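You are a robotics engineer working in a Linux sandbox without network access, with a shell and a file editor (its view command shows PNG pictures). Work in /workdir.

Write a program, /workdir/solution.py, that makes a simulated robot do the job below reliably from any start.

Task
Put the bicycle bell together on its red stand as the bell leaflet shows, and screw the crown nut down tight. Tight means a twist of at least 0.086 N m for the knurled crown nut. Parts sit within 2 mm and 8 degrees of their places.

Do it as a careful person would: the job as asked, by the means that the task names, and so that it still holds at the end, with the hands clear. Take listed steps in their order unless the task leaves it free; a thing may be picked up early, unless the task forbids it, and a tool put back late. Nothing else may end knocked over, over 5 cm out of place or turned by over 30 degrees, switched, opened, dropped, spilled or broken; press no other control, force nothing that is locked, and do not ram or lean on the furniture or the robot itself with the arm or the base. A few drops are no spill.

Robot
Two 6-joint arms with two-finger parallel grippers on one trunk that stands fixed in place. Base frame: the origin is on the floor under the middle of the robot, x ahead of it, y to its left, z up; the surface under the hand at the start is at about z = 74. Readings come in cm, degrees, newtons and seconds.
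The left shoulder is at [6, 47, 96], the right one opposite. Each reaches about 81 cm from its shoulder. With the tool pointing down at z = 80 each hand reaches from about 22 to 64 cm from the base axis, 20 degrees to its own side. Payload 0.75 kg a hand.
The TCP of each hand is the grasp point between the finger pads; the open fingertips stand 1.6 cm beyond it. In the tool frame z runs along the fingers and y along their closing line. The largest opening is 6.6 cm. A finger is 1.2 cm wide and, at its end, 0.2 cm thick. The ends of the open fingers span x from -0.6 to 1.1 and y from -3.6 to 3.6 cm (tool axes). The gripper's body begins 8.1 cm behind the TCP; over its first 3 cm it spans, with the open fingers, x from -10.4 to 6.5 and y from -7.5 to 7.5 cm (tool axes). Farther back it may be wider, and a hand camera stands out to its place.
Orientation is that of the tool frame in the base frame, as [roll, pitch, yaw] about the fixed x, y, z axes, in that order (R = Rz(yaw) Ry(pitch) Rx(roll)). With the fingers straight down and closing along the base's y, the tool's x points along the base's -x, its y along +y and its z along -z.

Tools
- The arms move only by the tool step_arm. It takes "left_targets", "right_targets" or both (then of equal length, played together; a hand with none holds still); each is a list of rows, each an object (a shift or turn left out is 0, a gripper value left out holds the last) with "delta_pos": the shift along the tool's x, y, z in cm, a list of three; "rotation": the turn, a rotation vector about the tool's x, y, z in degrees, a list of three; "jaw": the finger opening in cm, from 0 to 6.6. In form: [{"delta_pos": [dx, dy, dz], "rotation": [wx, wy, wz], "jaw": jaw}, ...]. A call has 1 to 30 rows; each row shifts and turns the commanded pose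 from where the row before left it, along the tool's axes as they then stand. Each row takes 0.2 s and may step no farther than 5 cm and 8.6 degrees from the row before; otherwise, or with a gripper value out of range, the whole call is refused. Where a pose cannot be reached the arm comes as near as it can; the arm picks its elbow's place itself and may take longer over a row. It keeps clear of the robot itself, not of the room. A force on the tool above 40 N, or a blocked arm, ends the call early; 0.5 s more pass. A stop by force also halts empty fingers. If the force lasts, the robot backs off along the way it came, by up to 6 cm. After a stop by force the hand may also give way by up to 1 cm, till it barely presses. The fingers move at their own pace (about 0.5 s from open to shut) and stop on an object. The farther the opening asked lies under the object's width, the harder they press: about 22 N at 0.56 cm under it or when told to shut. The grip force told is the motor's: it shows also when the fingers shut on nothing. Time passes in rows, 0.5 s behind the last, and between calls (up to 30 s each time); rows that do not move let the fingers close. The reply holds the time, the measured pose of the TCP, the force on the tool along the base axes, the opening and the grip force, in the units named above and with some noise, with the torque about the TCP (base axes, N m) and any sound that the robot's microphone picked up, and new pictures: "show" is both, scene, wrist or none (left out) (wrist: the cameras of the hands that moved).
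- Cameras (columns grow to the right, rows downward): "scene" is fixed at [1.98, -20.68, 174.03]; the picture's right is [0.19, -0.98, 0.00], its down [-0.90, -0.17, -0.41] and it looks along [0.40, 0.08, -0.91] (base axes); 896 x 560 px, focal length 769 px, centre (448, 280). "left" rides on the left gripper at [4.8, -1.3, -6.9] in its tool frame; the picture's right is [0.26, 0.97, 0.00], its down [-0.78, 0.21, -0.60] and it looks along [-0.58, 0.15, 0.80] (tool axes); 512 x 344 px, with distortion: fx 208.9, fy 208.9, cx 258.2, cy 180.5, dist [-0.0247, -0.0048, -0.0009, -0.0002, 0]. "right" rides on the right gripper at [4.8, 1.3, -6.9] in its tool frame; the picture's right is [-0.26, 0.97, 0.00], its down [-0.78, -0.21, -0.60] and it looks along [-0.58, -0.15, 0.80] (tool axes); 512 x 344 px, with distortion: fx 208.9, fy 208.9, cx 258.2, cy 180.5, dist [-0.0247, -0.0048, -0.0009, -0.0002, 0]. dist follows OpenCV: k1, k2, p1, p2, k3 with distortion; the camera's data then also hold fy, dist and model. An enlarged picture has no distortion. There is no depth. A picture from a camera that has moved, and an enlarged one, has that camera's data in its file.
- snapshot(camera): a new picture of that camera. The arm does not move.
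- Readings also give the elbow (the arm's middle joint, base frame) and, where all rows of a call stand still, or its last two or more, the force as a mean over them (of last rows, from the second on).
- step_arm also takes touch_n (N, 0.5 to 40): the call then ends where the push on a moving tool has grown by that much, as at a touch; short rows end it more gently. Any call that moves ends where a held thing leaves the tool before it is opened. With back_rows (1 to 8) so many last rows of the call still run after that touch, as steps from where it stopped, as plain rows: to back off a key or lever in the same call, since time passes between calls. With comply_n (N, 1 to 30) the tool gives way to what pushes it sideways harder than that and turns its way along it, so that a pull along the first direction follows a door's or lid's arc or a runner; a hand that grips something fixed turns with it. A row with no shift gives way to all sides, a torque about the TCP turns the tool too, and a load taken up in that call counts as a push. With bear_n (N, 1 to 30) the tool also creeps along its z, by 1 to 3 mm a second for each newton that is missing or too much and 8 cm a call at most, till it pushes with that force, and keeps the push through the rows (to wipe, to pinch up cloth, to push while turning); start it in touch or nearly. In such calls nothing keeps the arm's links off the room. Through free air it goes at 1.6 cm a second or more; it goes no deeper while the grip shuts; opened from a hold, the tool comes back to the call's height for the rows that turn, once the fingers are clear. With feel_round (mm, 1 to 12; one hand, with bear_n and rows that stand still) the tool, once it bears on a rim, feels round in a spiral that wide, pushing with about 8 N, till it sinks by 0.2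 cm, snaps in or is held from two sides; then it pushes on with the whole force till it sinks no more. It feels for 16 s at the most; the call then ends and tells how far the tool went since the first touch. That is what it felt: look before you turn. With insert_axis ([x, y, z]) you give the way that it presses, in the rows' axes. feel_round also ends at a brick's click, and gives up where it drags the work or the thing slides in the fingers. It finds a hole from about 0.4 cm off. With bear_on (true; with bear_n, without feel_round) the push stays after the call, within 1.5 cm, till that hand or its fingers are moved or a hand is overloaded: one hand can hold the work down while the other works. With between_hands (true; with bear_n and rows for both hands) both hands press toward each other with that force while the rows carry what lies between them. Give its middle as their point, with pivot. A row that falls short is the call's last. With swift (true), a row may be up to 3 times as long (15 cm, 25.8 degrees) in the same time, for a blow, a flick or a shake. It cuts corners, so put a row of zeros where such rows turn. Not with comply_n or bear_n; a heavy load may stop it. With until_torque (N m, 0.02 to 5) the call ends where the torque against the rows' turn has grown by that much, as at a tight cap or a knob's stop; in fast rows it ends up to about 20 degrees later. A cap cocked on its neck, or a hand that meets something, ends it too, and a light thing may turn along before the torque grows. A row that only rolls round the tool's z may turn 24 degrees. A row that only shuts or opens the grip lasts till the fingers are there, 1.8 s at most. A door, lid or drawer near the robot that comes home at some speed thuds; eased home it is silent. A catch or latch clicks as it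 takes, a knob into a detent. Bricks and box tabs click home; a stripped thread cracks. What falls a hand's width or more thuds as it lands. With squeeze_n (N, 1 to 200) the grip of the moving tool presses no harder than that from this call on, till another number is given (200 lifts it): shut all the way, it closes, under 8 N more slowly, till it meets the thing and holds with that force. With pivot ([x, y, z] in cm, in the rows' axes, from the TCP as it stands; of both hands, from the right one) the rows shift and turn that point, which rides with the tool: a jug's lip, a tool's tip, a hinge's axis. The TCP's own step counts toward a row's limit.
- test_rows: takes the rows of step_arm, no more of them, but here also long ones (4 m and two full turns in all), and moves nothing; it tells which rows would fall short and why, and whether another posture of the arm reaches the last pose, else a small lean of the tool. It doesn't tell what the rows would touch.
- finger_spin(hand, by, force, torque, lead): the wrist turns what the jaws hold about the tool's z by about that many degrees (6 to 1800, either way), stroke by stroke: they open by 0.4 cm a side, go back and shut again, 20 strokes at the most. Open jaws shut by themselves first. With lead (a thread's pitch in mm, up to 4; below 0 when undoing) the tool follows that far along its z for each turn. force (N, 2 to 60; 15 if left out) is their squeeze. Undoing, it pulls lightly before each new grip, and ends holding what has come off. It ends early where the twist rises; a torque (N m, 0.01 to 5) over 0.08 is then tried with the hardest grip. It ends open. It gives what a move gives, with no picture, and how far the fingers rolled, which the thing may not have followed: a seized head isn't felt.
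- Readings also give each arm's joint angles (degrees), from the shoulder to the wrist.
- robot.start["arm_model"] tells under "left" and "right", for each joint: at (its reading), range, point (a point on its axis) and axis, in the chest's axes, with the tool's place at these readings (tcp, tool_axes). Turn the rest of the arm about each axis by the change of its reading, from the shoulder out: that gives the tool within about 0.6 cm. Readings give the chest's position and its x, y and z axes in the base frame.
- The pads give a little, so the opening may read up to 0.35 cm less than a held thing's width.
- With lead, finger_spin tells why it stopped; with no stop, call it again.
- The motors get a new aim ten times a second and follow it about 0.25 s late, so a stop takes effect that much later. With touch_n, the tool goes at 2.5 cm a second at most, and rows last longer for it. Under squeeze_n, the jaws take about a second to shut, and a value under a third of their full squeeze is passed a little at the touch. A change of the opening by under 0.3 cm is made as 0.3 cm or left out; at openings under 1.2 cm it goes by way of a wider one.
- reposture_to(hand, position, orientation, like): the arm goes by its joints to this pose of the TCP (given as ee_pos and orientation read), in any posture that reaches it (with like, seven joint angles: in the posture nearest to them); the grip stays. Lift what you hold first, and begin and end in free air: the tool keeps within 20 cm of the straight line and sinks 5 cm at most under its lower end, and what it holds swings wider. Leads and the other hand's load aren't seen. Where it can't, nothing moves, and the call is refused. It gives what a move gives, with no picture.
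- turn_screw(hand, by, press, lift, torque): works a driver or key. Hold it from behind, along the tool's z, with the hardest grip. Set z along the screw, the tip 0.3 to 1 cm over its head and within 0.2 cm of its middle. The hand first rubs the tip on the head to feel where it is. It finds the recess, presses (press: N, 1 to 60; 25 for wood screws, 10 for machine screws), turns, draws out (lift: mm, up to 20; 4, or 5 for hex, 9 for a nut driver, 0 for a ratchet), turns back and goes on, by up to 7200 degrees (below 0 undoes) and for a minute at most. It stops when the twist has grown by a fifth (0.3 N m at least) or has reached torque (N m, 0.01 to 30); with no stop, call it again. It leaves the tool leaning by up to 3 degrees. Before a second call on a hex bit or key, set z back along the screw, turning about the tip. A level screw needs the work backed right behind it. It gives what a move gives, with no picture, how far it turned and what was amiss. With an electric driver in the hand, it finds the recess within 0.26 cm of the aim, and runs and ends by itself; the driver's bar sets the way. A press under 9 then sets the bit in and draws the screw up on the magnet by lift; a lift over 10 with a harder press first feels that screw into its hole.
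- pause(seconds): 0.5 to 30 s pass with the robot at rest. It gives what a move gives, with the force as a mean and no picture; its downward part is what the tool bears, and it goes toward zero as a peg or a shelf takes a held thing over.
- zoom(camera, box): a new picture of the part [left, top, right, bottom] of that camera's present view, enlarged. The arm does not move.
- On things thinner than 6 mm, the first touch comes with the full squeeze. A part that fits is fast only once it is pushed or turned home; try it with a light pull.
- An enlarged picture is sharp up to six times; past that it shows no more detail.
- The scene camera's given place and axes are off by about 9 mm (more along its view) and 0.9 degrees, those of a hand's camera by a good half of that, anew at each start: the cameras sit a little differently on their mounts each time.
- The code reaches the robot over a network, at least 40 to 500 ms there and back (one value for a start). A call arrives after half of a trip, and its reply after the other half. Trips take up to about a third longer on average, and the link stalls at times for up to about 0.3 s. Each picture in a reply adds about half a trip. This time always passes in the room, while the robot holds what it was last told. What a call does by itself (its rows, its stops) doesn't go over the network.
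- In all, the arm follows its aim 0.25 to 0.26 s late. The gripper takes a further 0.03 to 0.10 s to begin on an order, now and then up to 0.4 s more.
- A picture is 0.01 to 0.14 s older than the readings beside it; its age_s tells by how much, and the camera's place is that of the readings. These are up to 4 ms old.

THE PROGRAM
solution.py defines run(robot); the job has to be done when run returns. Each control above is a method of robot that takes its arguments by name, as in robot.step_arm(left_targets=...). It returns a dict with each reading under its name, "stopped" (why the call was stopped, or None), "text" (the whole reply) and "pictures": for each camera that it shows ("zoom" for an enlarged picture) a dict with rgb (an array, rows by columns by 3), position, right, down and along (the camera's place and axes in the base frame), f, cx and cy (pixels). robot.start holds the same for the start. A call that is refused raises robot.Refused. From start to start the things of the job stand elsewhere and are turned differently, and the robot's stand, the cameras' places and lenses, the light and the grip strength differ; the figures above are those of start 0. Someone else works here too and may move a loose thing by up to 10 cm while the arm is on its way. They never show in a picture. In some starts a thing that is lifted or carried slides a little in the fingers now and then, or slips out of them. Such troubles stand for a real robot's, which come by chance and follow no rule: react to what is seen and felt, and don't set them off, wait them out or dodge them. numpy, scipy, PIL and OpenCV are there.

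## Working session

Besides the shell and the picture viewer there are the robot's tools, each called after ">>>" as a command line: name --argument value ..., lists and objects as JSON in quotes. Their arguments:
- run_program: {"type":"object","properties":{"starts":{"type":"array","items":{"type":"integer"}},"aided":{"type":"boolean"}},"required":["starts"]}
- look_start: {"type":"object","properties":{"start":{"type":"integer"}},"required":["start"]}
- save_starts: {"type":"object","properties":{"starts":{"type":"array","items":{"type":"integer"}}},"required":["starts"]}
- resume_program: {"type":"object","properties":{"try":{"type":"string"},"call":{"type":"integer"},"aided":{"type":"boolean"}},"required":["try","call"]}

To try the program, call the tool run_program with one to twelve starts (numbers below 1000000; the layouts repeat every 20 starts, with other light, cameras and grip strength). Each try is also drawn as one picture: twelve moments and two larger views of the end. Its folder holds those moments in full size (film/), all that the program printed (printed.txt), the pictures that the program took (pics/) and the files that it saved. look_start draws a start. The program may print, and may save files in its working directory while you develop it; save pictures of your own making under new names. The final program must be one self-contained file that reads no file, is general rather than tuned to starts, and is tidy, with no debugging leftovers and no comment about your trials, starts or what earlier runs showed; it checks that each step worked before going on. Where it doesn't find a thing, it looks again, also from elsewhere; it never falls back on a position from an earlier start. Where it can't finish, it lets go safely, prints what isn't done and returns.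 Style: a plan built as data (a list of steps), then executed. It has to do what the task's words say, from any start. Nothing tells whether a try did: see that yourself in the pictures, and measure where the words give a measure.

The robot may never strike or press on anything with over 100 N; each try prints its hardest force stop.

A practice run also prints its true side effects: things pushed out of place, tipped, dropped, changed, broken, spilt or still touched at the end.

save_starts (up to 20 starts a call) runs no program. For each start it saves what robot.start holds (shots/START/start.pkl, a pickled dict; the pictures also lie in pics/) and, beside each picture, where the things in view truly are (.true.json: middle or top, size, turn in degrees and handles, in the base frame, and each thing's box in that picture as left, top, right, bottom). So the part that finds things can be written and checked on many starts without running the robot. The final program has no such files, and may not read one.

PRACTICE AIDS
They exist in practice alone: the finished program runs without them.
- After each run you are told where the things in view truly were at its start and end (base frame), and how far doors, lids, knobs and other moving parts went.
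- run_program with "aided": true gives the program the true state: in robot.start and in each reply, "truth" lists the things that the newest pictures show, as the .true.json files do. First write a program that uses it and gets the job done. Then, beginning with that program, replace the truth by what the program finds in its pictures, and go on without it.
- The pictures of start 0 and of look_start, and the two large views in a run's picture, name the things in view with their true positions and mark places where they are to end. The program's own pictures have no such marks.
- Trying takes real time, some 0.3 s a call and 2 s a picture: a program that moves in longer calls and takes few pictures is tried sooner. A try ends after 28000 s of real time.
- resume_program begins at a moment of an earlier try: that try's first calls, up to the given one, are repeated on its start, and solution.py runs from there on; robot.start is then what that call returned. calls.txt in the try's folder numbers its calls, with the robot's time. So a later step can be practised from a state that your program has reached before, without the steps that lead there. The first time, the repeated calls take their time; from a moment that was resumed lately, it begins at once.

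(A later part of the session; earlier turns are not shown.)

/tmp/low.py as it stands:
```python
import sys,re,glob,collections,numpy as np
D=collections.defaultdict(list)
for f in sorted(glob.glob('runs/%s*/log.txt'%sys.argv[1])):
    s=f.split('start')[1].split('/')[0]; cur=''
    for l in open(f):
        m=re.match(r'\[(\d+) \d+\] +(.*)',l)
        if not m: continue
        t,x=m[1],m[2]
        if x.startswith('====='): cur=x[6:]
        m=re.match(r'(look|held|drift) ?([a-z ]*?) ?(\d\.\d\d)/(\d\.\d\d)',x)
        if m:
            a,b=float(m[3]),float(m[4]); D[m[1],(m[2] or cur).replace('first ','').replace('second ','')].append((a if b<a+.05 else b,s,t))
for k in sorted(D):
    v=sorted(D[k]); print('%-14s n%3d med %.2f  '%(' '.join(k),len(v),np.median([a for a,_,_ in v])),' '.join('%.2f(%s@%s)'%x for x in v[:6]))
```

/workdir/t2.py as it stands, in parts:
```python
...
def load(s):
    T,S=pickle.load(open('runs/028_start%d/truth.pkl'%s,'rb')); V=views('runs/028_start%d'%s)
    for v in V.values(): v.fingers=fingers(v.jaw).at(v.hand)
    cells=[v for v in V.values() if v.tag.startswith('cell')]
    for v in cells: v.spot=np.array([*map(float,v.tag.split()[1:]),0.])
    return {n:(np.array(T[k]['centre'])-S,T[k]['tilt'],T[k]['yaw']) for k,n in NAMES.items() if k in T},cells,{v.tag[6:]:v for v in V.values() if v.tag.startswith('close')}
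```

>>> run_program --starts '[709,714,701,703,706,708,712,713,718,719,717,710]' --aided false

```text
start 709: the program ran to its end; ended at 2478 s after 1513 calls; force stops 0; side effects: none; picture: runs/038_start709/film.png
truly, at the start (base frame, cm): thumb lever middle [41.9, 15.3, 75.6], turned 164.0 degrees; return spring middle [29.2, -6.6, 74.3], turned 100.0 degrees; white gear middle [35.5, 7.5, 75.9], turned -90.0 degrees; brass pinion middle [35.5, 15.0, 76.0], turned -90.0 degrees; green rotor middle [43.5, 8.5, 76.2], turned -90.0 degrees; striker ring middle [43.8, 16.0, 75.9], turned -90.0 degrees; striker ring middle [50.6, 16.0, 75.9], turned -90.0 degrees; chrome dome middle [44.3, -16.4, 76.0], turned -107.0 degrees; knurled crown nut middle [28.8, -13.2, 74.6], turned 167.0 degrees; bell stand middle [44.0, -4.0, 79.7], turned -90.0 degrees; bell board middle [43.0, -4.0, 75.1], turned -90.0 degrees; folded orange t-shirt middle [72.5, 24.2, 77.1], turned -89.0 degrees; folded orange t-shirt middle [73.0, 24.9, 75.0], turned -91.0 degrees
truly, at the end (base frame, cm): thumb lever middle [41.3, -5.3, 81.8], turned -92.0 degrees; white gear middle [43.7, -2.6, 81.5], turned -59.0 degrees; brass pinion middle [43.8, -4.1, 81.7], turned 65.0 degrees; green rotor middle [43.8, -4.1, 82.5], turned -90.0 degrees; striker ring middle [43.9, -2.6, 82.5], turned -48.0 degrees; striker ring middle [43.9, -5.5, 82.5], turned 157.0 degrees; chrome dome middle [43.8, -4.1, 82.7], turned 102.0 degrees; knurled crown nut middle [43.9, -4.0, 84.4], turned -16.0 degrees; cage nut middle [54.0, -56.5, 76.1], turned -90.0 degrees; cage nut middle [54.0, -63.0, 76.1], turned -90.0 degrees; dust shield middle [60.5, -56.5, 75.9], turned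 -90.0 degrees; worn pulley middle [55.0, -70.5, 76.1], turned -90.0 degrees; dust shield middle [60.5, -63.0, 75.9], turned -90.0 degrees
Setback (fit the spring): the spring has shifted in the fingers
Setback (fit the spring): stopped in row 13 (right hand): the held thing left the tool; the commanded pose
The bell is put together and its nut is tight.

start 714: the program ran to its end; ended at 2269 s after 1326 calls; force stops 0; side effects: none; picture: runs/038_start714/film.png
truly, at the start (base frame, cm): thumb lever middle [29.9, -3.8, 75.6], turned 77.0 degrees; return spring middle [35.7, -37.2, 74.3], turned -96.0 degrees; white gear middle [30.5, 2.5, 75.9], turned -90.0 degrees; brass pinion middle [30.5, 10.0, 76.0], turned -90.0 degrees; green rotor middle [38.5, 3.5, 76.2], turned -90.0 degrees; striker ring middle [38.8, 11.0, 75.9], turned -90.0 degrees; striker ring middle [45.6, 11.0, 75.9], turned -90.0 degrees; chrome dome middle [45.0, -34.3, 76.0], turned -135.0 degrees; knurled crown nut middle [52.7, -12.0, 74.8], turned -85.0 degrees; bell stand middle [39.0, -9.0, 79.7], turned -90.0 degrees; bell board middle [38.0, -9.0, 75.1], turned -90.0 degrees
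truly, at the end (base frame, cm): thumb lever middle [36.5, -10.3, 81.8], turned -90.0 degrees; white gear middle [38.9, -7.5, 81.5], turned -106.0 degrees; brass pinion middle [39.0, -9.0, 81.7], turned -88.0 degrees; green rotor middle [39.0, -9.0, 82.5], turned -90.0 degrees; striker ring middle [39.1, -7.6, 82.5], turned -47.0 degrees; striker ring middle [39.0, -10.5, 82.5], turned 158.0 degrees; chrome dome middle [39.0, -9.0, 82.7], turned 51.0 degrees; knurled crown nut middle [56.1, -11.4, 74.8], turned -121.0 degrees; cage nut middle [49.0, -61.5, 76.1], turned -90.0 degrees; cage nut middle [49.0, -68.0, 76.1], turned -90.0 degrees; dust shield middle [55.5, -61.5, 75.9], turned -90.0 degrees; bell leaflet middle [65.0, -36.5, 87.3], turned -90.0 degrees; dust shield middle [55.5, -68.0, 75.9], turned -90.0 degrees; worn pulley middle [50.0, -75.5, 76.1], turned -90.0 degrees; dust shield middle [62.0, -61.5, 75.9], turned -90.0 degrees
Setback (start the nut): stopped in row 12 (right hand): the held thing left the tool; the commanded pose
Setback (start the nut): there is no way to move the nut
Setback (start the nut): there is no way to move the nut
Setback (start the nut): there is no way to move the nut
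Setback (start the nut): there is no way to move the nut
Setback (start the nut): there is no way to move the nut
Setback (start the nut): there is no way to move the nut
Setback (start the nut): there is no way to move the nut
Setback (start the nut): there is no way to move the nut
Setback (start the nut): there is no way to move the nut
Setback (start the nut): there is no way to move the nut
Setback (start the nut): there is no way to move the nut
Setback (start the nut): there is no way to move the nut
Setback (start the nut): there is no way to move the nut
Setback (start the nut): there is no way to move the nut
Setback (start the nut): there is no way to move the nut
Setback (start the nut): there is no way to move the nut
Setback (start the nut): there is no way to move the nut
Setback (start the nut): there is no way to move the nut
Setback (start the nut): there is no way to move the nut
Not done: start the nut, screw the nut down tight

start 701: the program ran to its end; ended at 2019 s after 1299 calls; force stops 0; side effects: none; picture: runs/038_start701/film.png
truly, at the start (base frame, cm): thumb lever middle [33.0, -8.2, 75.6], turned 31.0 degrees; return spring middle [33.9, 8.1, 75.2], turned -58.0 degrees; white gear middle [35.5, 12.5, 75.9], turned -90.0 degrees; brass pinion middle [35.5, 20.0, 76.0], turned -90.0 degrees; green rotor middle [43.5, 13.5, 76.2], turned -90.0 degrees; striker ring middle [43.8, 21.0, 75.9], turned -90.0 degrees; striker ring middle [50.6, 21.0, 75.9], turned -90.0 degrees; chrome dome middle [44.9, -13.0, 76.0], turned 166.0 degrees; knurled crown nut middle [34.7, -16.4, 75.5], turned -27.0 degrees; bell stand middle [44.0, 1.0, 79.7], turned -90.0 degrees; bell board middle [43.0, 1.0, 75.1], turned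 -90.0 degrees
truly, at the end (base frame, cm): thumb lever middle [41.4, -0.2, 81.8], turned -89.0 degrees; return spring middle [43.8, -0.6, 81.7], turned -180.0 degrees; white gear middle [43.8, 2.6, 81.5], turned 8.0 degrees; brass pinion middle [43.9, 1.1, 81.7], turned 37.0 degrees; green rotor middle [43.9, 1.1, 82.5], turned -92.0 degrees; striker ring middle [44.0, 2.6, 82.5], turned -44.0 degrees; chrome dome middle [43.9, 1.1, 82.7], turned 90.0 degrees; knurled crown nut middle [43.9, 1.1, 84.4], turned 116.0 degrees; cage nut middle [54.0, -51.5, 76.1], turned -90.0 degrees; cage nut middle [54.0, -58.0, 76.1], turned -90.0 degrees; worn pulley middle [55.0, -65.5, 76.1], turned -90.0 degrees; dust shield middle [60.5, -51.5, 75.9], turned -90.0 degrees; dust shield middle [60.5, -58.0, 75.9], turned -90.0 degrees
Setback (fit the spring): the spring lies badly in the fingers
The bell is put together and its nut is tight.

start 703: the program ran to its end; ended at 1980 s after 1223 calls; force stops 0; side effects: none; picture: runs/038_start703/film.png
truly, at the start (base frame, cm): thumb lever middle [48.8, 6.9, 75.6], turned 120.0 degrees; return spring middle [26.8, 6.9, 75.2], turned -1.0 degrees; white gear middle [30.5, 17.5, 75.9], turned -90.0 degrees; brass pinion middle [30.5, 25.0, 76.0], turned -90.0 degrees; green rotor middle [38.5, 18.5, 76.2], turned -90.0 degrees; striker ring middle [38.8, 26.0, 75.9], turned -90.0 degrees; striker ring middle [45.6, 26.0, 75.9], turned -90.0 degrees; chrome dome middle [38.6, -17.7, 76.0], turned -110.0 degrees; knurled crown nut middle [31.1, 0.7, 75.5], turned 13.0 degrees; bell stand middle [39.0, 6.0, 79.7], turned -90.0 degrees; bell board middle [38.0, 6.0, 75.1], turned -90.0 degrees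; bell leaflet middle [65.0, -21.5, 87.3], turned -90.0 degrees; orange t-shirt middle [68.7, 11.5, 76.6], its own corners (two of the hem, then the upper outer ends) [[66.4, 17.0, 74.6], [71.1, 14.5, 74.2], [65.3, 10.6, 74.1], [83.3, 11.7, 74.7]], the middle of its top edge [72.5, 7.6, 74.2], 20% lying open
truly, at the end (base frame, cm): thumb lever middle [36.4, 4.8, 81.8], turned -89.0 degrees; white gear middle [38.8, 7.6, 81.5], turned 8.0 degrees; brass pinion middle [38.9, 6.2, 81.7], turned 61.0 degrees; green rotor middle [38.9, 6.1, 82.5], turned -91.0 degrees; striker ring middle [38.9, 7.7, 82.5], turned -45.0 degrees; striker ring middle [38.9, 4.6, 82.5], turned 0.0 degrees; chrome dome middle [38.9, 6.1, 82.7], turned 86.0 degrees; knurled crown nut middle [38.9, 6.1, 84.4], turned -112.0 degrees; cage nut middle [49.0, -46.5, 76.1], turned -90.0 degrees; cage nut middle [49.0, -53.0, 76.1], turned -90.0 degrees; worn pulley middle [50.0, -60.5, 76.1], turned -90.0 degrees; dust shield middle [55.5, -46.5, 75.9], turned -90.0 degrees; dust shield middle [55.5, -53.0, 75.9], turned -90.0 degrees; pulley middle [50.5, -69.0, 76.1], turned -90.0 degrees; dust shield middle [62.0, -46.5, 75.9], turned -90.0 degrees; dust shield middle [62.0, -53.0, 75.9], turned -90.0 degrees
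The bell is put together and its nut is tight.

start 706: the program ran to its end; ended at 2343 s after 1461 calls; force stops 0; side effects: none; picture: runs/038_start706/film.png
truly, at the start (base frame, cm): thumb lever middle [36.1, -10.0, 75.6], turned 171.0 degrees; return spring middle [36.6, 14.6, 75.2], turned -149.0 degrees; white gear middle [40.5, 17.5, 75.9], turned -90.0 degrees; brass pinion middle [40.5, 25.0, 76.0], turned -90.0 degrees; green rotor middle [48.5, 18.5, 76.2], turned -90.0 degrees; striker ring middle [48.8, 26.0, 75.9], turned -90.0 degrees; striker ring middle [55.6, 26.0, 75.9], turned -90.0 degrees; chrome dome middle [55.3, -26.7, 75.1], turned 36.0 degrees; knurled crown nut middle [49.2, -12.9, 75.5], turned 58.0 degrees; bell stand middle [49.0, 6.0, 79.7], turned -90.0 degrees; bell board middle [48.0, 6.0, 75.1], turned -90.0 degrees
truly, at the end (base frame, cm): thumb lever middle [46.4, 4.8, 81.8], turned -87.0 degrees; return spring middle [48.8, 4.5, 81.7], turned 0.0 degrees; white gear middle [48.8, 7.6, 81.5], turned 8.0 degrees; brass pinion middle [48.9, 6.1, 81.7], turned 94.0 degrees; green rotor middle [48.9, 6.1, 82.5], turned -90.0 degrees; striker ring middle [48.8, 7.7, 82.5], turned -43.0 degrees; striker ring middle [48.8, 4.7, 82.5], turned 163.0 degrees; chrome dome middle [48.9, 6.1, 82.7], turned -31.0 degrees; knurled crown nut middle [48.9, 6.1, 84.4], turned -63.0 degrees; cage nut middle [59.0, -46.5, 76.1], turned -90.0 degrees; cage nut middle [59.0, -53.0, 76.1], turned -90.0 degrees; worn pulley middle [60.0, -60.5, 76.1], turned -90.0 degrees
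The bell is put together and its nut is tight.

start 708: the program ran to its end; ended at 2227 s after 1271 calls; force stops 0; side effects: none; picture: runs/038_start708/film.png
truly, at the start (base frame, cm): thumb lever middle [44.8, -24.6, 74.7], turned 74.0 degrees; return spring middle [39.6, -16.2, 75.2], turned 34.0 degrees; white gear middle [35.5, 17.5, 75.9], turned -90.0 degrees; brass pinion middle [35.5, 25.0, 76.0], turned -90.0 degrees; green rotor middle [43.5, 18.5, 76.2], turned -90.0 degrees; striker ring middle [43.8, 26.0, 75.9], turned -90.0 degrees; striker ring middle [50.6, 26.0, 75.9], turned -90.0 degrees; chrome dome middle [54.6, 6.7, 76.0], turned 164.0 degrees; knurled crown nut middle [51.2, -14.2, 75.5], turned 30.0 degrees; bell stand middle [44.0, 6.0, 79.7], turned -90.0 degrees; bell board middle [43.0, 6.0, 75.1], turned -90.0 degrees; bell leaflet middle [70.0, -21.5, 87.3], turned -90.0 degrees
truly, at the end (base frame, cm): thumb lever middle [41.4, 4.8, 81.8], turned -92.0 degrees; return spring middle [43.8, 4.4, 81.6], turned -178.0 degrees; white gear middle [43.8, 7.6, 81.5], turned 23.0 degrees; brass pinion middle [43.9, 6.1, 81.7], turned 97.0 degrees; green rotor middle [43.9, 6.1, 82.5], turned -91.0 degrees; striker ring middle [43.9, 7.6, 82.5], turned -47.0 degrees; chrome dome middle [43.9, 6.1, 82.7], turned -167.0 degrees; knurled crown nut middle [43.9, 6.1, 84.4], turned -88.0 degrees; cage nut middle [54.0, -46.5, 76.1], turned -90.0 degrees; cage nut middle [54.0, -53.0, 76.1], turned -90.0 degrees; worn pulley middle [55.0, -60.5, 76.1], turned -90.0 degrees; dust shield middle [60.5, -46.5, 75.9], turned -90.0 degrees; dust shield middle [60.5, -53.0, 75.9], turned -90.0 degrees; pulley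 middle [55.5, -69.0, 76.1], turned -90.0 degrees
The bell is put together and its nut is tight.

start 712: the program ran to its end; ended at 2152 s after 1322 calls; force stops 0; side effects: none; picture: runs/038_start712/film.png
truly, at the start (base frame, cm): thumb lever middle [33.2, -21.3, 75.2], turned -121.0 degrees; return spring middle [32.7, -10.2, 75.2], turned 137.0 degrees; white gear middle [35.5, 17.5, 75.9], turned -90.0 degrees; brass pinion middle [35.5, 25.0, 76.0], turned -90.0 degrees; green rotor middle [43.5, 18.5, 76.2], turned -90.0 degrees; striker ring middle [43.8, 26.0, 75.9], turned -90.0 degrees; striker ring middle [50.6, 26.0, 75.9], turned -90.0 degrees; chrome dome middle [52.2, 20.0, 76.0], turned -71.0 degrees; knurled crown nut middle [42.1, -11.1, 75.5], turned 121.0 degrees; bell stand middle [44.0, 6.0, 79.7], turned -90.0 degrees; bell board middle [43.0, 6.0, 75.1], turned -90.0 degrees; bell leaflet middle [70.0, -21.5, 87.3], turned -90.0 degrees
truly, at the end (base frame, cm): thumb lever middle [41.5, 4.7, 81.8], turned -88.0 degrees; return spring middle [43.9, 4.4, 81.7], turned 0.0 degrees; white gear middle [43.9, 7.5, 81.5], turned 9.0 degrees; brass pinion middle [43.9, 6.0, 81.7], turned 94.0 degrees; green rotor middle [43.9, 6.0, 82.5], turned -90.0 degrees; striker ring middle [44.0, 7.5, 82.5], turned -45.0 degrees; chrome dome middle [44.0, 6.0, 82.7], turned -90.0 degrees; knurled crown nut middle [44.0, 6.0, 84.4], turned -12.0 degrees; cage nut middle [54.0, -46.5, 76.1], turned -90.0 degrees; cage nut middle [54.0, -53.0, 76.1], turned -90.0 degrees; worn pulley middle [55.0, -60.5, 76.1], turned -90.0 degrees; dust shield middle [60.5, -46.5, 75.9], turned -90.0 degrees; dust shield middle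 [60.5, -53.0, 75.9], turned -90.0 degrees; pulley middle [55.5, -69.0, 76.1], turned -90.0 degrees
The bell is put together and its nut is tight.

start 713: the program ran to its end; ended at 2034 s after 1309 calls; force stops 0; side effects: none; picture: runs/038_start713/film.png
truly, at the start (base frame, cm): thumb lever middle [33.0, -22.4, 75.6], turned -177.0 degrees; return spring middle [28.9, -0.2, 75.2], turned -128.0 degrees; white gear middle [30.5, 12.5, 75.9], turned -90.0 degrees; brass pinion middle [30.5, 20.0, 76.0], turned -90.0 degrees; green rotor middle [38.5, 13.5, 76.2], turned -90.0 degrees; striker ring middle [38.8, 21.0, 75.9], turned -90.0 degrees; striker ring middle [45.6, 21.0, 75.9], turned -90.0 degrees; chrome dome middle [45.6, -19.0, 76.0], turned -109.0 degrees; knurled crown nut middle [48.8, -5.0, 75.5], turned 161.0 degrees; bell stand middle [39.0, 1.0, 79.7], turned -90.0 degrees; bell board middle [38.0, 1.0, 75.1], turned -90.0 degrees; bell leaflet middle [65.0, -26.5, 87.3], turned -90.0 degrees; folded orange t-shirt middle [67.5, 29.2, 77.1], turned -89.0 degrees; orange t-shirt middle [68.7, 6.6, 76.6], its own corners (two of the hem, then the upper outer ends) [[66.4, 12.1, 74.6], [71.1, 9.5, 74.2], [65.3, 5.6, 74.1], [83.3, 6.7, 74.7]], the middle of its top edge [72.5, 2.6, 74.2], 20% lying open
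truly, at the end (base frame, cm): thumb lever middle [36.4, -0.2, 81.8], turned -90.0 degrees; white gear middle [38.8, 2.6, 81.5], turned 8.0 degrees; brass pinion middle [38.9, 1.1, 81.7], turned 61.0 degrees; green rotor middle [38.9, 1.1, 82.5], turned -92.0 degrees; striker ring middle [38.9, 2.6, 82.5], turned -46.0 degrees; striker ring middle [38.9, -0.4, 82.5], turned 0.0 degrees; chrome dome middle [38.9, 1.1, 82.7], turned 34.0 degrees; knurled crown nut middle [38.9, 1.1, 84.4], turned 94.0 degrees; cage nut middle [49.0, -51.5, 76.1], turned -90.0 degrees; cage nut middle [49.0, -58.0, 76.1], turned -90.0 degrees; dust shield middle [55.5, -51.5, 75.9], turned -90.0 degrees; worn pulley middle [50.0, -65.5, 76.1], turned -90.0 degrees; dust shield middle [55.5, -58.0, 75.9], turned -90.0 degrees; dust shield middle [62.0, -51.5, 75.9], turned -90.0 degrees; dust shield middle [62.0, -58.0, 75.9], turned -90.0 degrees
The bell is put together and its nut is tight.

start 718: the program ran to its end; ended at 1849 s after 1195 calls; force stops 0; side effects: none; picture: runs/038_start718/film.png
truly, at the start (base frame, cm): thumb lever middle [51.2, -30.6, 75.6], turned -171.0 degrees; return spring middle [46.6, -10.7, 75.2], turned 149.0 degrees; white gear middle [30.5, 2.5, 75.9], turned -90.0 degrees; brass pinion middle [30.5, 10.0, 76.0], turned -90.0 degrees; green rotor middle [38.5, 3.5, 76.2], turned -90.0 degrees; striker ring middle [38.8, 11.0, 75.9], turned -90.0 degrees; striker ring middle [45.6, 11.0, 75.9], turned -90.0 degrees; chrome dome middle [27.7, -3.8, 76.0], turned 98.0 degrees; knurled crown nut middle [50.2, -6.7, 75.5], turned -42.0 degrees; bell leaflet middle [65.0, -36.5, 87.3], turned -90.0 degrees; bell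 stand middle [39.0, -9.0, 79.7], turned -90.0 degrees; bell board middle [38.0, -9.0, 75.1], turned -90.0 degrees; cage nut middle [49.0, -61.5, 76.1], turned -90.0 degrees; orange t-shirt middle [68.7, -3.5, 76.6], its own corners (two of the hem, then the upper outer ends) [[66.4, 2.0, 74.6], [71.1, -0.5, 74.2], [65.3, -4.4, 74.1], [83.3, -3.3, 74.7]], the middle of its top edge [72.5, -7.4, 74.2], 20% lying open; dust shield middle [55.5, -61.5, 75.9], turned -90.0 degrees
truly, at the end (base frame, cm): thumb lever middle [36.4, -10.4, 81.8], turned -89.0 degrees; white gear middle [38.8, -7.6, 81.5], turned -59.0 degrees; brass pinion middle [38.9, -9.1, 81.7], turned 90.0 degrees; green rotor middle [38.9, -9.1, 82.5], turned -90.0 degrees; striker ring middle [38.9, -7.7, 82.5], turned -45.0 degrees; striker ring middle [38.9, -10.5, 82.5], turned 157.0 degrees; chrome dome middle [38.9, -9.0, 82.7], turned 128.0 degrees; knurled crown nut middle [38.9, -9.1, 84.4], turned -152.0 degrees; cage nut middle [49.0, -61.5, 76.1], turned -90.0 degrees; cage nut middle [49.0, -68.0, 76.1], turned -90.0 degrees; dust shield middle [55.5, -61.5, 75.9], turned -90.0 degrees; bell leaflet middle [65.0, -36.5, 87.3], turned -90.0 degrees; dust shield middle [55.5, -68.0, 75.9], turned -90.0 degrees; worn pulley middle [50.0, -75.5, 76.1], turned -90.0 degrees; dust shield middle [62.0, -61.5, 75.9], turned -90.0 degrees
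The bell is put together and its nut is tight.

start 719: the program ran to its end; ended at 2278 s after 1317 calls; force stops 0; side effects: none; picture: runs/038_start719/film.png
truly, at the start (base frame, cm): thumb lever middle [29.5, -4.8, 75.5], turned 165.0 degrees; return spring middle [53.8, -6.6, 75.2], turned -67.0 degrees; white gear middle [35.5, 7.5, 75.9], turned -90.0 degrees; brass pinion middle [35.5, 15.0, 76.0], turned -90.0 degrees; green rotor middle [43.5, 8.5, 76.2], turned -90.0 degrees; striker ring middle [43.8, 16.0, 75.9], turned -90.0 degrees; striker ring middle [50.6, 16.0, 75.9], turned -90.0 degrees; chrome dome middle [41.3, -21.7, 76.0], turned -127.0 degrees; knurled crown nut middle [53.9, -16.0, 75.5], turned 94.0 degrees; bell stand middle [44.0, -4.0, 79.7], turned -90.0 degrees; bell board middle [43.0, -4.0, 75.1], turned -90.0 degrees; bell leaflet middle [70.0, -31.5, 87.3], turned -90.0 degrees
truly, at the end (base frame, cm): thumb lever middle [41.4, -5.4, 81.8], turned -92.0 degrees; white gear middle [43.8, -2.7, 81.5], turned -45.0 degrees; brass pinion middle [43.9, -4.1, 81.7], turned 64.0 degrees; green rotor middle [43.9, -4.1, 82.5], turned -90.0 degrees; striker ring middle [43.9, -2.6, 82.5], turned -45.0 degrees; striker ring middle [43.9, -5.6, 82.5], turned 159.0 degrees; chrome dome middle [43.9, -4.1, 82.7], turned 96.0 degrees; knurled crown nut middle [43.9, -4.1, 84.4], turned 98.0 degrees; cage nut middle [54.0, -56.5, 76.1], turned -90.0 degrees; cage nut middle [54.0, -63.0, 76.1], turned -90.0 degrees; dust shield middle [60.5, -56.5, 75.9], turned -90.0 degrees; worn pulley middle [55.0, -70.5, 76.1], turned -90.0 degrees; dust shield middle [60.5, -63.0, 75.9], turned -90.0 degrees
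The bell is put together and its nut is tight.

start 717: the program ran to its end; ended at 2065 s after 1317 calls; force stops 0; side effects: none; picture: runs/038_start717/film.png
truly, at the start (base frame, cm): thumb lever middle [47.0, -18.3, 74.5], turned 36.0 degrees; return spring middle [37.7, 1.1, 75.2], turned -159.0 degrees; white gear middle [35.5, 22.5, 75.9], turned -90.0 degrees; brass pinion middle [35.5, 30.0, 76.0], turned -90.0 degrees; green rotor middle [43.5, 23.5, 76.2], turned -90.0 degrees; striker ring middle [43.8, 31.0, 75.9], turned -90.0 degrees; striker ring middle [50.6, 31.0, 75.9], turned -90.0 degrees; chrome dome middle [33.1, 7.4, 76.0], turned -59.0 degrees; knurled crown nut middle [52.5, 11.4, 75.5], turned -52.0 degrees; bell stand middle [44.0, 11.0, 79.7], turned -90.0 degrees; bell board middle [43.0, 11.0, 75.1], turned -90.0 degrees
truly, at the end (base frame, cm): thumb lever middle [41.4, 9.7, 81.8], turned -87.0 degrees; return spring middle [43.9, 9.4, 81.7], turned 0.0 degrees; white gear middle [43.8, 12.6, 81.5], turned -9.0 degrees; brass pinion middle [43.9, 11.1, 81.7], turned -37.0 degrees; green rotor middle [43.9, 11.1, 82.5], turned -90.0 degrees; striker ring middle [43.9, 12.6, 82.5], turned -46.0 degrees; striker ring middle [43.9, 9.7, 82.5], turned 0.0 degrees; chrome dome middle [43.9, 11.1, 82.7], turned 135.0 degrees; knurled crown nut middle [43.9, 11.1, 84.4], turned -72.0 degrees; cage nut middle [54.0, -48.0, 76.1], turned -90.0 degrees; cage nut middle [54.0, -41.5, 76.1], turned -90.0 degrees; worn pulley middle [55.0, -55.5, 76.1], turned -90.0 degrees; pulley middle [55.5, -64.0, 76.1], turned -90.0 degrees; dust shield middle [60.5, -48.0, 75.9], turned -90.0 degrees; dust shield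 middle [60.5, -41.5, 75.9], turned -90.0 degrees; pulley middle [55.5, -72.0, 76.1], turned -90.0 degrees
Setback (fit the spring): the fingers missed the spring
Setback (fit the spring): the fingers missed the spring
The bell is put together and its nut is tight.

start 710: the program ran to its end; ended at 2256 s after 1261 calls; force stops 0; side effects: none; picture: runs/038_start710/film.png
truly, at the start (base frame, cm): thumb lever middle [41.2, -15.7, 75.6], turned -110.0 degrees; return spring middle [31.0, -6.1, 75.2], turned 13.0 degrees; white gear middle [35.5, 7.5, 75.9], turned -90.0 degrees; brass pinion middle [35.5, 15.0, 76.0], turned -90.0 degrees; green rotor middle [43.5, 8.5, 76.2], turned -90.0 degrees; striker ring middle [43.8, 16.0, 75.9], turned -90.0 degrees; striker ring middle [50.6, 16.0, 75.9], turned -90.0 degrees; chrome dome middle [31.7, -34.1, 75.1], turned -58.0 degrees; knurled crown nut middle [35.9, -19.0, 76.4], turned -169.0 degrees; bell stand middle [44.0, -4.0, 79.7], turned -90.0 degrees; bell board middle [43.0, -4.0, 75.1], turned -90.0 degrees; folded orange t-shirt middle [72.5, 24.2, 77.1], turned -89.0 degrees; orange t-shirt middle [73.7, 1.5, 76.6], its own corners (two of the hem, then the upper outer ends) [[71.4, 7.0, 74.6], [76.1, 4.5, 74.2], [70.3, 0.6, 74.1], [88.3, 1.7, 74.7]], the middle of its top edge [77.5, -2.4, 74.2], 20% lying open; folded orange t-shirt middle [73.0, 24.8, 75.0], turned -91.0 degrees
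truly, at the end (base frame, cm): thumb lever middle [41.4, -5.5, 81.8], turned -90.0 degrees; white gear middle [43.8, -2.6, 81.5], turned -57.0 degrees; brass pinion middle [43.9, -4.1, 81.7], turned 12.0 degrees; green rotor middle [43.9, -4.2, 82.5], turned -93.0 degrees; striker ring middle [43.9, -2.7, 82.5], turned -68.0 degrees; striker ring middle [43.8, -5.6, 82.5], turned 158.0 degrees; chrome dome middle [43.9, -4.1, 82.7], turned 157.0 degrees; knurled crown nut middle [43.9, -4.1, 84.4], turned 42.0 degrees; cage nut middle [54.0, -56.5, 76.1], turned -90.0 degrees; cage nut middle [54.0, -63.0, 76.1], turned -90.0 degrees; dust shield middle [60.5, -56.5, 75.9], turned -90.0 degrees; worn pulley middle [55.0, -70.5, 76.1], turned -90.0 degrees; dust shield middle [60.5, -63.0, 75.9], turned -90.0 degrees
Setback (calibrate the left arm): the fingertips were not seen well enough
The bell is put together and its nut is tight.
```

```bash
cd /workdir && cp -r dev dev_038 && sed -n '/## step 17/,$p' runs/038_start714/log.txt | grep -v "settled" | cut -c1-210 | head -32; python3 /tmp/low.py 038;  for d in runs/038*; do echo -n "${d#runs/038_start}: "; grep "PULL" $d/log.txt | awk '{printf "%s ", $5} END{print " -> " $6, $7, $9}'; done
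```

```text
[1493 158] ## step 17 calls None
[1493 158] ===== nut
[1493 158] way nut seat 25.000
[1493 158] way nut rest 13.021 right tilt 66 [-9.045  6.56 ]
[1502 158] pick nut right q [  30.   53.   59.   17.   64. -156.] w 1.600 tool z [-0.951 -0.309 -0.   ] y [-0.309  0.951  0.   ]
[1502 159] look nut 0.54/0.54 n243 [ 0.032  0.    -0.018 -0.579 -0.104  0.042]
[1507 159] look nut 0.50/0.50 n289 [-0.018  0.002 -0.     0.052  0.147 -0.019]
[1532 159] gripped nut 1.490 9.700 [-0.035  0.016 -0.007 -0.213 -0.099  0.055]
[1537 159] held nut 0.44/0.48 n248 [-0.054 -0.051 -0.034  5.089 -0.494 -0.087] jaw 1.490
[1537 159] way nut rest 12.323 right tilt 72 [-9.017  6.585]
[1544 160] SETBACK start the nut stopped in row 12 (right hand): the held thing left the tool; the commanded pose is now the measured one
[1545 160] DROPPED [ 9.233 -5.644  0.   ]
[1547 160] ===== nut
[1562 163] EXAMINE nut merits [0.105 0.136] score 0.014 [10.667 -6.455  0.804] tilt 92 yaw 165 low 0.00 sights 0.54 | -1.4 t92 z0.00, -1.5 t4 z0.00, -1.6 t32 z0.00, -1.9 t0 z0.00, -1.9 t0 z0.00,
[1596 164] leads nut 0.22 [ 5.5 -4.8  0. ] 0.20 [5.6 1.5 0. ] 0.18 [ 3.8 -8.4  0. ] 0.17 [ 10.7 -13.3   0. ] 0.16 [  1.2 -11.7   0. ]
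[1780 171] leads nut 0.55 [17.2 -2.3 -0.9] 0.37 [ 2.9 -3.6  6.2] 0.37 [ 3.2 -3.2  7. ] 0.34 [17.1 -8.3 -0.9] 0.28 [ -8.1 -19.8   0. ]
[1808 177] EXAMINE nut merits [0.529 0.537] score 0.435 [17.103 -2.492 -0.004] tilt 90 yaw -30 low -0.81 sights 0.82 | 11.3 t90 z-0.81, 11.2 t90 z-0.81, 10.9 t90 z-0.81, 9.0 t90 z-0.82, 8.6 t89 z-0.82,
[1808 177] way nut seat 25.000
[1808 178] way nut rest 25.000
[1808 178] SETBACK start the nut there is no way to move the nut
[1821 178] ===== nut
[1833 182] EXAMINE nut merits [0.467 0.557] score 0.327 [17.099 -2.481 -0.015] tilt 90 yaw -49 low -0.82 sights 0.81 | 8.5 t90 z-0.82, 8.0 t90 z-0.83, 7.8 t90 z-0.83, 5.9 t90 z-0.81, 5.8 t91 z-0.84,
[1833 182] way nut seat 25.000
[1833 183] way nut rest 25.000
[1833 183] SETBACK start the nut there is no way to move the nut
[1846 183] ===== nut
[1858 187] EXAMINE nut merits [0.555 0.494] score 0.334 [17.107 -2.497 -0.049] tilt 90 yaw -31 low -0.85 sights 0.80 | 8.4 t90 z-0.85, 8.2 t90 z-0.83, 8.2 t90 z-0.84, 6.5 t90 z-0.86, 6.2 t91 z-0.84,
[1858 187] way nut seat 25.000
[1858 187] way nut rest 25.000
[1858 187] SETBACK start the nut there is no way to move the nut
[1870 187] ===== nut
[1881 191] EXAMINE nut merits [0.467 0.555] score 0.341 [17.086 -2.491 -0.034] tilt 90 yaw -49 low -0.84 sights 0.81 | 8.6 t90 z-0.84, 8.1 t90 z-0.85, 7.9 t90 z-0.86, 6.2 t91 z-0.85, 5.9 t89 z-0.83,
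drift dome     n 54 med 0.65   0.46(714@1493) 0.53(709@1806) 0.54(701@1463) 0.54(710@1670) 0.55(710@1616) 0.57(703@1480)
drift gear     n 48 med 0.67   0.48(701@904) 0.51(714@769) 0.53(719@739) 0.54(710@944) 0.54(714@788) 0.54(718@745)
drift lever    n 48 med 0.69   0.53(714@542) 0.55(709@583) 0.59(718@516) 0.60(701@485) 0.60(703@520) 0.60(710@667)
drift nut      n182 med 0.65   0.41(706@2257) 0.45(706@2304) 0.47(703@1882) 0.47(713@1914) 0.48(701@1952) 0.49(701@1581)
drift pinion   n 89 med 0.62   0.44(714@912) 0.48(701@1019) 0.49(708@1027) 0.51(703@945) 0.51(712@984) 0.51(714@919)
drift ring     n134 med 0.60   0.41(710@1471) 0.41(710@1480) 0.41(714@1374) 0.43(710@1524) 0.44(718@1276) 0.46(718@1135)
drift rotor    n 77 med 0.66   0.47(718@1020) 0.50(706@1297) 0.50(712@1113) 0.51(701@1123) 0.53(709@1402) 0.53(719@1109)
drift spring   n 64 med 0.60   0.44(714@655) 0.47(714@645) 0.51(701@709) 0.51(701@748) 0.52(710@708) 0.53(710@714)
held dome      n 54 med 0.56   0.43(714@1475) 0.46(709@1788) 0.46(714@1428) 0.48(710@1629) 0.49(701@1406) 0.49(701@1420)
held gear      n 48 med 0.72   0.54(709@981) 0.55(718@685) 0.56(709@1018) 0.58(709@976) 0.58(710@896) 0.59(710@878)
held lever     n 50 med 0.58   0.45(701@468) 0.45(714@522) 0.46(701@433) 0.47(701@425) 0.47(714@454) 0.48(714@466)
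held nut       n 45 med 0.66   0.40(709@1854) 0.43(709@1837) 0.44(714@1537) 0.50(709@1865) 0.50(709@1897) 0.53(710@1738)
held pinion    n 77 med 0.74   0.40(709@1074) 0.51(714@821) 0.54(714@894) 0.55(714@853) 0.57(714@840) 0.59(714@828)
held ring      n 96 med 0.68   0.47(706@1499) 0.52(714@1243) 0.56(712@1341) 0.57(718@1184) 0.58(701@1263) 0.58(717@1465)
held rotor     n 72 med 0.58   0.53(718@999) 0.54(718@954) 0.55(701@1061) 0.55(703@1006) 0.55(703@1015) 0.55(703@1060)
held spring    n 55 med 0.51   0.21(709@624) 0.26(709@612) 0.32(709@713) 0.41(701@748) 0.41(717@867) 0.43(719@569)
look dome      n 36 med 0.54   0.34(701@1392) 0.35(701@1387) 0.37(710@1578) 0.40(717@1509) 0.44(719@1448) 0.45(709@1688)
look gear      n 36 med 0.76   0.67(714@679) 0.68(714@685) 0.68(719@814) 0.72(703@659) 0.72(709@934) 0.72(710@944)
look lever     n 76 med 0.55   0.32(701@391) 0.41(701@395) 0.42(712@410) 0.45(714@664) 0.46(714@919) 0.47(712@415)
look nut       n173 med 0.55   0.40(709@1820) 0.42(706@1938) 0.44(709@1909) 0.45(709@2194) 0.45(710@1701) 0.46(701@1581)
look pinion    n 36 med 0.58   0.47(709@1059) 0.50(719@960) 0.51(706@856) 0.51(718@877) 0.52(714@803) 0.53(714@912)
look ring      n 72 med 0.62   0.39(719@1275) 0.44(703@1222) 0.44(706@1473) 0.48(703@1227) 0.49(709@1537) 0.49(719@1280)
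look rotor     n 79 med 0.59   0.35(714@1184) 0.48(714@1374) 0.49(719@1253) 0.51(709@1659) 0.51(710@1560) 0.51(718@901)
look spring    n 49 med 0.37   0.27(709@595) 0.27(719@555) 0.29(719@550) 0.30(709@905) 0.30(710@677) 0.30(710@683)
701: 0.136 0.107 0.144 0.157  -> 0.136 8.796 0.032
703: 0.103 0.157 0.139  -> 0.133 8.890 0.035
706: 0.140 0.197 0.187  -> 0.175 8.943 0.020
708: 0.112 0.154 0.181  -> 0.149 8.863 0.035
709: 0.057 0.125 0.128 0.119 0.096 0.092 0.120 0.113 0.181  -> 0.138 8.919 0.041
710: 0.129 0.127 0.141  -> 0.132 8.933 0.036
712: 0.123 0.158 0.131  -> 0.137 8.889 0.045
713: 0.003 0.040 0.109 0.143 0.134 0.134  -> 0.137 8.847 0.036
714:  ->   
717: 0.176 0.157 0.173  -> 0.169 8.861 0.038
718: 0.123 0.150 0.168  -> 0.147 8.927 0.046
719: 0.115 0.101 0.108 0.096 0.131 0.136  -> 0.121 8.937 0.027
```

View /workdir/runs/038_start714/film.png

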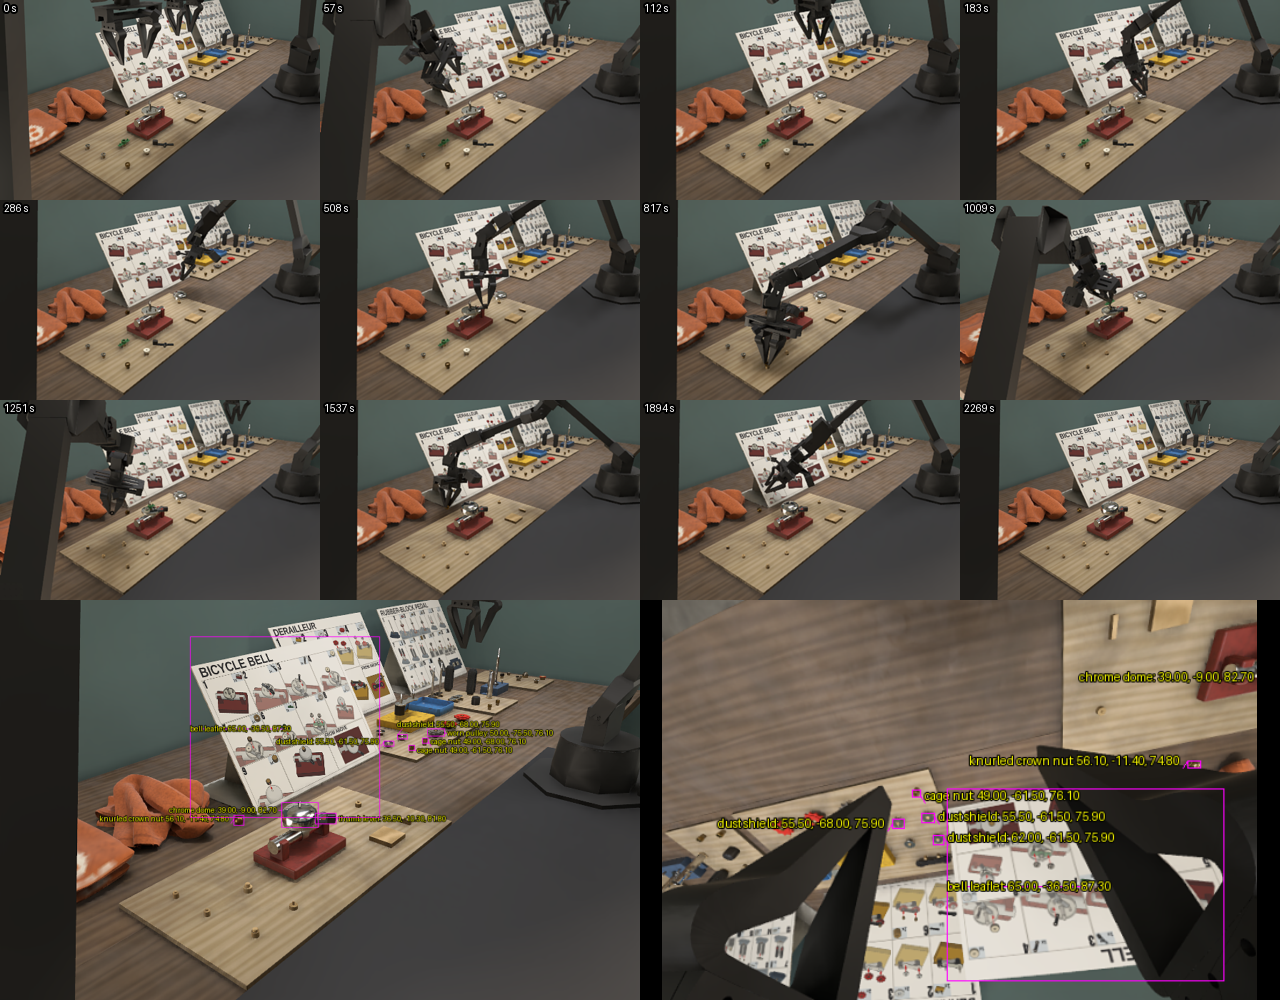

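```bash
cd /workdir && python3 - <<'E'
import json,glob,numpy as np,collections
D=collections.defaultdict(list)
for s in range(20):
    T={}
    for f in sorted(glob.glob('shots/%d/pics/*.true.json'%s)):
        d=json.load(open(f)); d=d if isinstance(d,list) else d.get('things',d)
        for t in d: T.setdefault(t['name'],t)
    S=np.array(T['bell stand']['centre'])*(1,1,0)+(0,0,74.9)
    for n,t in T.items():
        if 'shirt' in n or 'leaflet' in n or 'board' in n: D[n].append((np.round(np.array(t['centre'])-S,1).tolist(),t.get('size'),t.get('yaw'),t.get('tilt')))
for n,v in D.items(): print(n,len(v),v[:3])
E
grep -n "SURROUNDINGS" dev/*.py | grep -v "^dev/e"; sed -n '/===== spring/,/## step 6/p' runs/038_start717/log.txt | grep "pick\|settled 24\|gripped\|way\|EXAM" | cut -c1-170; echo; sed -n '/===== spring/,/## step 6/p' runs/038_start709/log.txt | grep "pick\|settled 24\|gripped\|way\|EXAM\|held\|SETB\|released\|DROP" | cut -c1-170; echo; grep "fingers\|SETB" runs/038_start710/log.txt | cut -c1-170;  echo; sed -n '/===== spring/,/## step 6/p' runs/038_start701/log.txt | grep "pick\|settled 24\|gripped\|way\|EXAM\|held\|SETB\|released\|DROP\|hover" | cut -c1-170
```

```text
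bell board 20 [([-1.0, 0.0, 0.2], [52.0, 26.0, 2.3], -90.0, 0), ([-1.0, 0.0, 0.2], [52.0, 26.0, 2.3], -90.0, 0), ([-1.0, 0.0, 0.2], [52.0, 26.0, 2.3], -90.0, 0)]
folded orange t-shirt 7 [([28.5, 28.2, 2.2], [21.5, 24.4, 2.1], -89.0, 0), ([28.5, 28.2, 2.2], [21.5, 24.4, 2.1], -89.0, 0), ([28.5, 28.2, 2.2], [21.5, 24.4, 2.1], -89.0, 0)]
bell leaflet 10 [([26.0, -27.5, 12.4], [42.0, 19.3, 26.5], -90.0, 0), ([26.0, -27.5, 12.4], [42.0, 19.3, 26.5], -90.0, 0), ([26.0, -27.5, 12.4], [42.0, 19.3, 26.5], -90.0, 0)]
orange t-shirt 5 [([29.7, 5.5, 1.7], None, None, None), ([29.7, 5.5, 1.7], None, None, None), ([29.7, 5.6, 1.7], None, None, None)]
dev/kit.py:21:SURROUNDINGS = box(0, 0.5, -50, -5, 0, 33).at(pose((16.2, 0, TABLE)) @ about(1, 36)) + box(16, 30, -5, 45, 4.5, 5)
dev/room.py:35:                       'supports': (BLOCKS + PEGS).cloud(0.3), 'surroundings': SURROUNDINGS.cloud(2.0),
[578 89] way spring seat 10.520 left tilt 6 [-0.098 -1.616]
[578 90] way spring rest 6.628 left tilt 0 [ -1. -12.]
[602 90] pick spring left q [-54.  49.  65.  -4.  62. 107.] w 0.520 tool z [-0.105 -0.104 -0.989] y [-0.    -0.995  0.105]
[646 91]    settled 24 slides left 0 aims 11 s 36 [-0.21   0.132 -0.553  0.499  0.271 -0.079]
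[646 91] gripped spring 1.130 0.100 [0. 0. 0. 0. 0. 0.]
[667 97] EXAMINE spring merits [0.579 0.493] score 0.518 [-6.338 -9.884  0.279] tilt 0 yaw 20 low 0.00 sights 0.56 | 11.8 t0 z0.00, 11.8 t0 z0.00, 11.8 t0 z0.00, 11.7 t0 
[667 99] way spring seat 12.640 left tilt 6 [-0.098 -1.616]
[667 101] way spring rest 8.706 left tilt 6 [ -0.973 -12.01 ]
[682 102] pick spring left q [-54.  48.  65.  -5.  62. 106.] w 0.520 tool z [-0.105 -0.104 -0.989] y [-0.    -0.995  0.105]
[726 103]    settled 24 slides left 0 aims 10 s 38 [-0.091  0.204 -0.552  0.618  0.069 -0.184]
[726 103] gripped spring 1.100 0.300 [-0.  0.  0. -0. -0.  0.]
[748 108] EXAMINE spring merits [0.574 0.476] score 0.527 [-6.353 -9.911  0.279] tilt 0 yaw 20 low 0.00 sights 0.57 | 11.7 t0 z0.00, 11.6 t0 z0.00, 11.5 t0 z0.00, 11.4 t0
[748 110] way spring seat 13.314 left tilt 6 [-0.098 -1.616]
[748 112] way spring rest 8.841 right tilt 0 [ -1. -12.]
[767 112] pick spring left q [-58.  47.  68.   9.  58. -84.] w 0.520 tool z [ 0.105 -0.104 -0.989] y [ 0.     0.995 -0.105]
[785 113] gripped spring 0.480 10.400 [ 0.037  0.051  0.211 -0.044  0.039 -0.106]
[789 113] way spring seat 7.935 left tilt 6 [-0.098 -1.616]

[583 80] way spring seat 24.891 right tilt 11 [-0.122 -1.631]
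[583 84] way spring rest 18.455 right tilt 29 [-10.994  -3.86 ]
[595 84] pick spring right q [ 66.  44.  78. -12.  73. -20.] w 0.520 tool z [-0.309  0.824 -0.476] y [0.    0.5   0.866]
[607 85] gripped spring 0.510 10.600 [ 0.047 -0.015  0.012 -0.128  0.257 -0.114]
[612 85] held spring 0.16/0.26 n99 d0.07 [-0.186  0.044  0.152  3.128 -6.12   3.417] jaw 0.510
[612 85] way spring seat 9.276 right tilt 11 [-0.122 -1.631]
[624 87] held spring 0.21/0.21 n93 [-0.    -0.005 -0.01  -0.174 -0.176  0.121] jaw 0.510
[624 87] SETBACK fit the spring the spring has shifted in the fingers
[632 87] way spring rest 6.250 right tilt 24 [-10.978  -5.888]
[662 87] released 0.970 [ 0.024  0.021  0.048  0.07  -0.053 -0.05 ]
[678 92] EXAMINE spring merits [0.487 0.43 ] score 0.314 [-10.555  -5.889   0.337] tilt 100 yaw 172 low 0.00 sights 0.57 | 5.1 t100 z0.00, 4.9 t120 z0.02, 4.8 t28 z0.00, 
[678 92] way spring seat 25.000
[678 95] way spring rest 12.366 right tilt 48 [-11.202   5.955]
[693 95] pick spring right q [ 56.  45.  74.  -5.  78. -18.] w 2.700 tool z [-0.    -0.995 -0.105] y [ 1. -0.  0.]
[709 96] gripped spring 2.650 8.600 [ 0.006 -0.013  0.     0.033  0.012 -0.007]
[713 96] held spring 0.32/0.34 n176 [-0.006 -0.029 -0.006  0.298 -0.358 -0.389] jaw 2.650
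[713 97] way spring rest 13.086 right tilt 72 [-11.159   5.787]
[720 97] SETBACK fit the spring stopped in row 13 (right hand): the held thing left the tool; the commanded pose is now the measured one
[722 97] DROPPED [-10.605   2.583   0.   ]
[742 102] EXAMINE spring merits [0.256 0.263] score 0.178 [-10.229   1.384   0.279] tilt 0 yaw 104 low 0.00 sights 0.56 | 3.1 t0 z0.00, 2.9 t0 z0.00, 2.4 t0 z0.00, 2.4 t1
[788 111] EXAMINE spring merits [0.533 0.591] score 0.335 [-8.944  0.287  0.279] tilt 0 yaw 170 low 0.00 sights 0.63 | 10.3 t0 z0.00, 9.8 t0 z0.00, 9.7 t0 z0.00, 8.7 t177
[788 114] way spring seat 3.564 right tilt 6 [-0.122 -1.631]
[802 114] pick spring right q [  59.   48.   67.   -4.   70. -102.] w 0.520 tool z [-0.105  0.104 -0.989] y [0.    0.995 0.105]
[818 115] gripped spring 0.470 10.300 [-0.022  0.092  0.089 -0.253 -0.124  0.06 ]
[822 115] held spring 0.51/0.55 n119 [ 0.045  0.    -0.007  0.184  2.777  0.367] jaw 0.470
[822 115] way spring seat 2.488 right tilt 6 [-0.122 -1.631]
[837 117] held spring 0.45/0.43 n117 [ 0.009  0.002  0.003 -0.222  1.071  0.471] jaw 0.470
[845 118] held spring 0.40/0.50 n118 [ -0.059  -0.015  -0.032   5.964 -16.115  -2.167] jaw 0.470
[851 120] held spring 0.41/0.47 n113 d0.23 [ 0.007  0.001 -0.005  0.294  0.849  0.09 ] jaw 0.470
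[886 121] held spring 0.38/0.58 n116 [ 0.091  0.013 -0.08  -8.307 15.721  2.399] jaw 0.470
[896 121] released 0.940 [ 0.016 -0.046  0.034  0.016  0.038  0.148]

[104 3] fingers [ 1.046 -0.037 -0.244 -0.298 -0.08  -0.26 ] [0.398 0.132 0.136 0.365]
[113 4] fingers [ 0.943  0.136  0.022 -0.163 -0.689  0.746] [0.43  0.12  0.125 0.44 ]
[123 4] fingers [ 0.962 -0.471 -0.048 -0.165  0.09  -0.69 ] [0.537 0.244 0.244 0.529]
[123 4] SETBACK calibrate the left arm the fingertips were not seen well enough
[215 7] fingers [ 1.22  -0.272 -0.714 -0.09  -0.209 -0.246] [0.95  0.761 0.804 0.853]
[308 11] fingers [ 0.023 -0.087  0.298 -0.36  -0.498  0.129] [0.973 0.855 0.859 0.951]

[485 82] way spring seat 9.959 left tilt 6 [-0.102 -1.612]
[485 82] way spring rest 1.319 left tilt 0 [-11.  -2.]
[503 82] pick spring left q [-54.  38.  85.  -1.  58.   8.] w 0.520 tool z [-0.  0. -1.] y [-0. -1.  0.]
[515 83] gripped spring 0.480 11.900 [ 0.046 -0.02  -0.09  -0.035  0.089 -0.362]
[520 83] held spring 0.50/0.52 n182 [ 0.013 -0.025  0.017  0.338 -0.447 -0.965] jaw 0.480
[520 83] way spring rest 0.227 left tilt 0 [-11.  -2.]
[537 83] released 0.930 [-0.013  0.025 -0.088  0.047  0.027  0.   ]
[551 89] EXAMINE spring merits [0.625 0.615] score 0.526 [-10.999  -2.015   0.279] tilt 0 yaw 78 low 0.00 sights 0.52 | 12.7 t0 z0.00, 12.7 t0 z0.00, 12.7 t0 z0.00, 11.0 
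[551 91] way spring seat 4.599 right tilt 8 [-0.102 -1.612]
[574 91] pick spring right q [ 56.  35.  95.  19.  29. 138.] w 0.520 tool z [ 0.407 -0.    -0.914] y [-0. -1.  0.]
[588 92] gripped spring 0.480 11.400 [-0.051  0.08   0.056 -0.211 -0.187 -0.215]
[592 92] held spring 0.52/0.65 n117 d0.09 [-0.012  0.004  0.19   7.959  1.012  2.708] jaw 0.480
[592 92] way spring seat 25.000
[592 92] SETBACK fit the spring the spring lies badly in the fingers
[599 92] way spring rest 0.476 right tilt 0 [-11.   0.]
[620 92] released 0.930 [ 0.109 -0.059 -0.01  -0.161 -0.071 -0.312]
[639 98] EXAMINE spring merits [0.578 0.488] score 0.385 [-11.022   0.054   0.279] tilt 0 yaw 113 low 0.00 sights 0.49 | 9.3 t0 z0.00, 9.2 t0 z0.00, 8.9 t0 z0.00, 8.9 t0 
[639 100] way spring seat 4.551 right tilt 6 [-0.102 -1.612]
[661 100] pick spring right q [ 65.  51.  61. -11.  68. -48.] w 0.520 tool z [-0.105 -0.104 -0.989] y [ 0.     0.995 -0.105]
[689 101] gripped spring 0.450 12.000 [ 0.023  0.001 -0.066 -0.085  0.048 -0.033]
[693 101] held spring 0.61/0.61 n124 [ 0.     0.006 -0.002 -0.079 -0.783 -0.982] jaw 0.450
[693 101] way spring seat 2.886 right tilt 6 [-0.102 -1.612]
[701 103] held spring 0.57/0.59 n128 [ 0.007  0.001 -0.02  -0.014  1.454  0.398] jaw 0.450
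[701 103] hover q [  51.   46.   60.    2.   60. -133.] oblique 27 release 0.080 0.597 moved 0.057
[709 105] held spring 0.46/0.47 n128 [ 0.006  0.003 -0.014 -0.243  0.864  0.262] jaw 0.450
[748 107] held spring 0.41/0.42 n127 [-0.     0.004  0.006 -0.054  1.491  0.193] jaw 0.450
[754 107] released 0.930 [ 0.005  0.042  0.022  0.103  0.045 -0.027]
```

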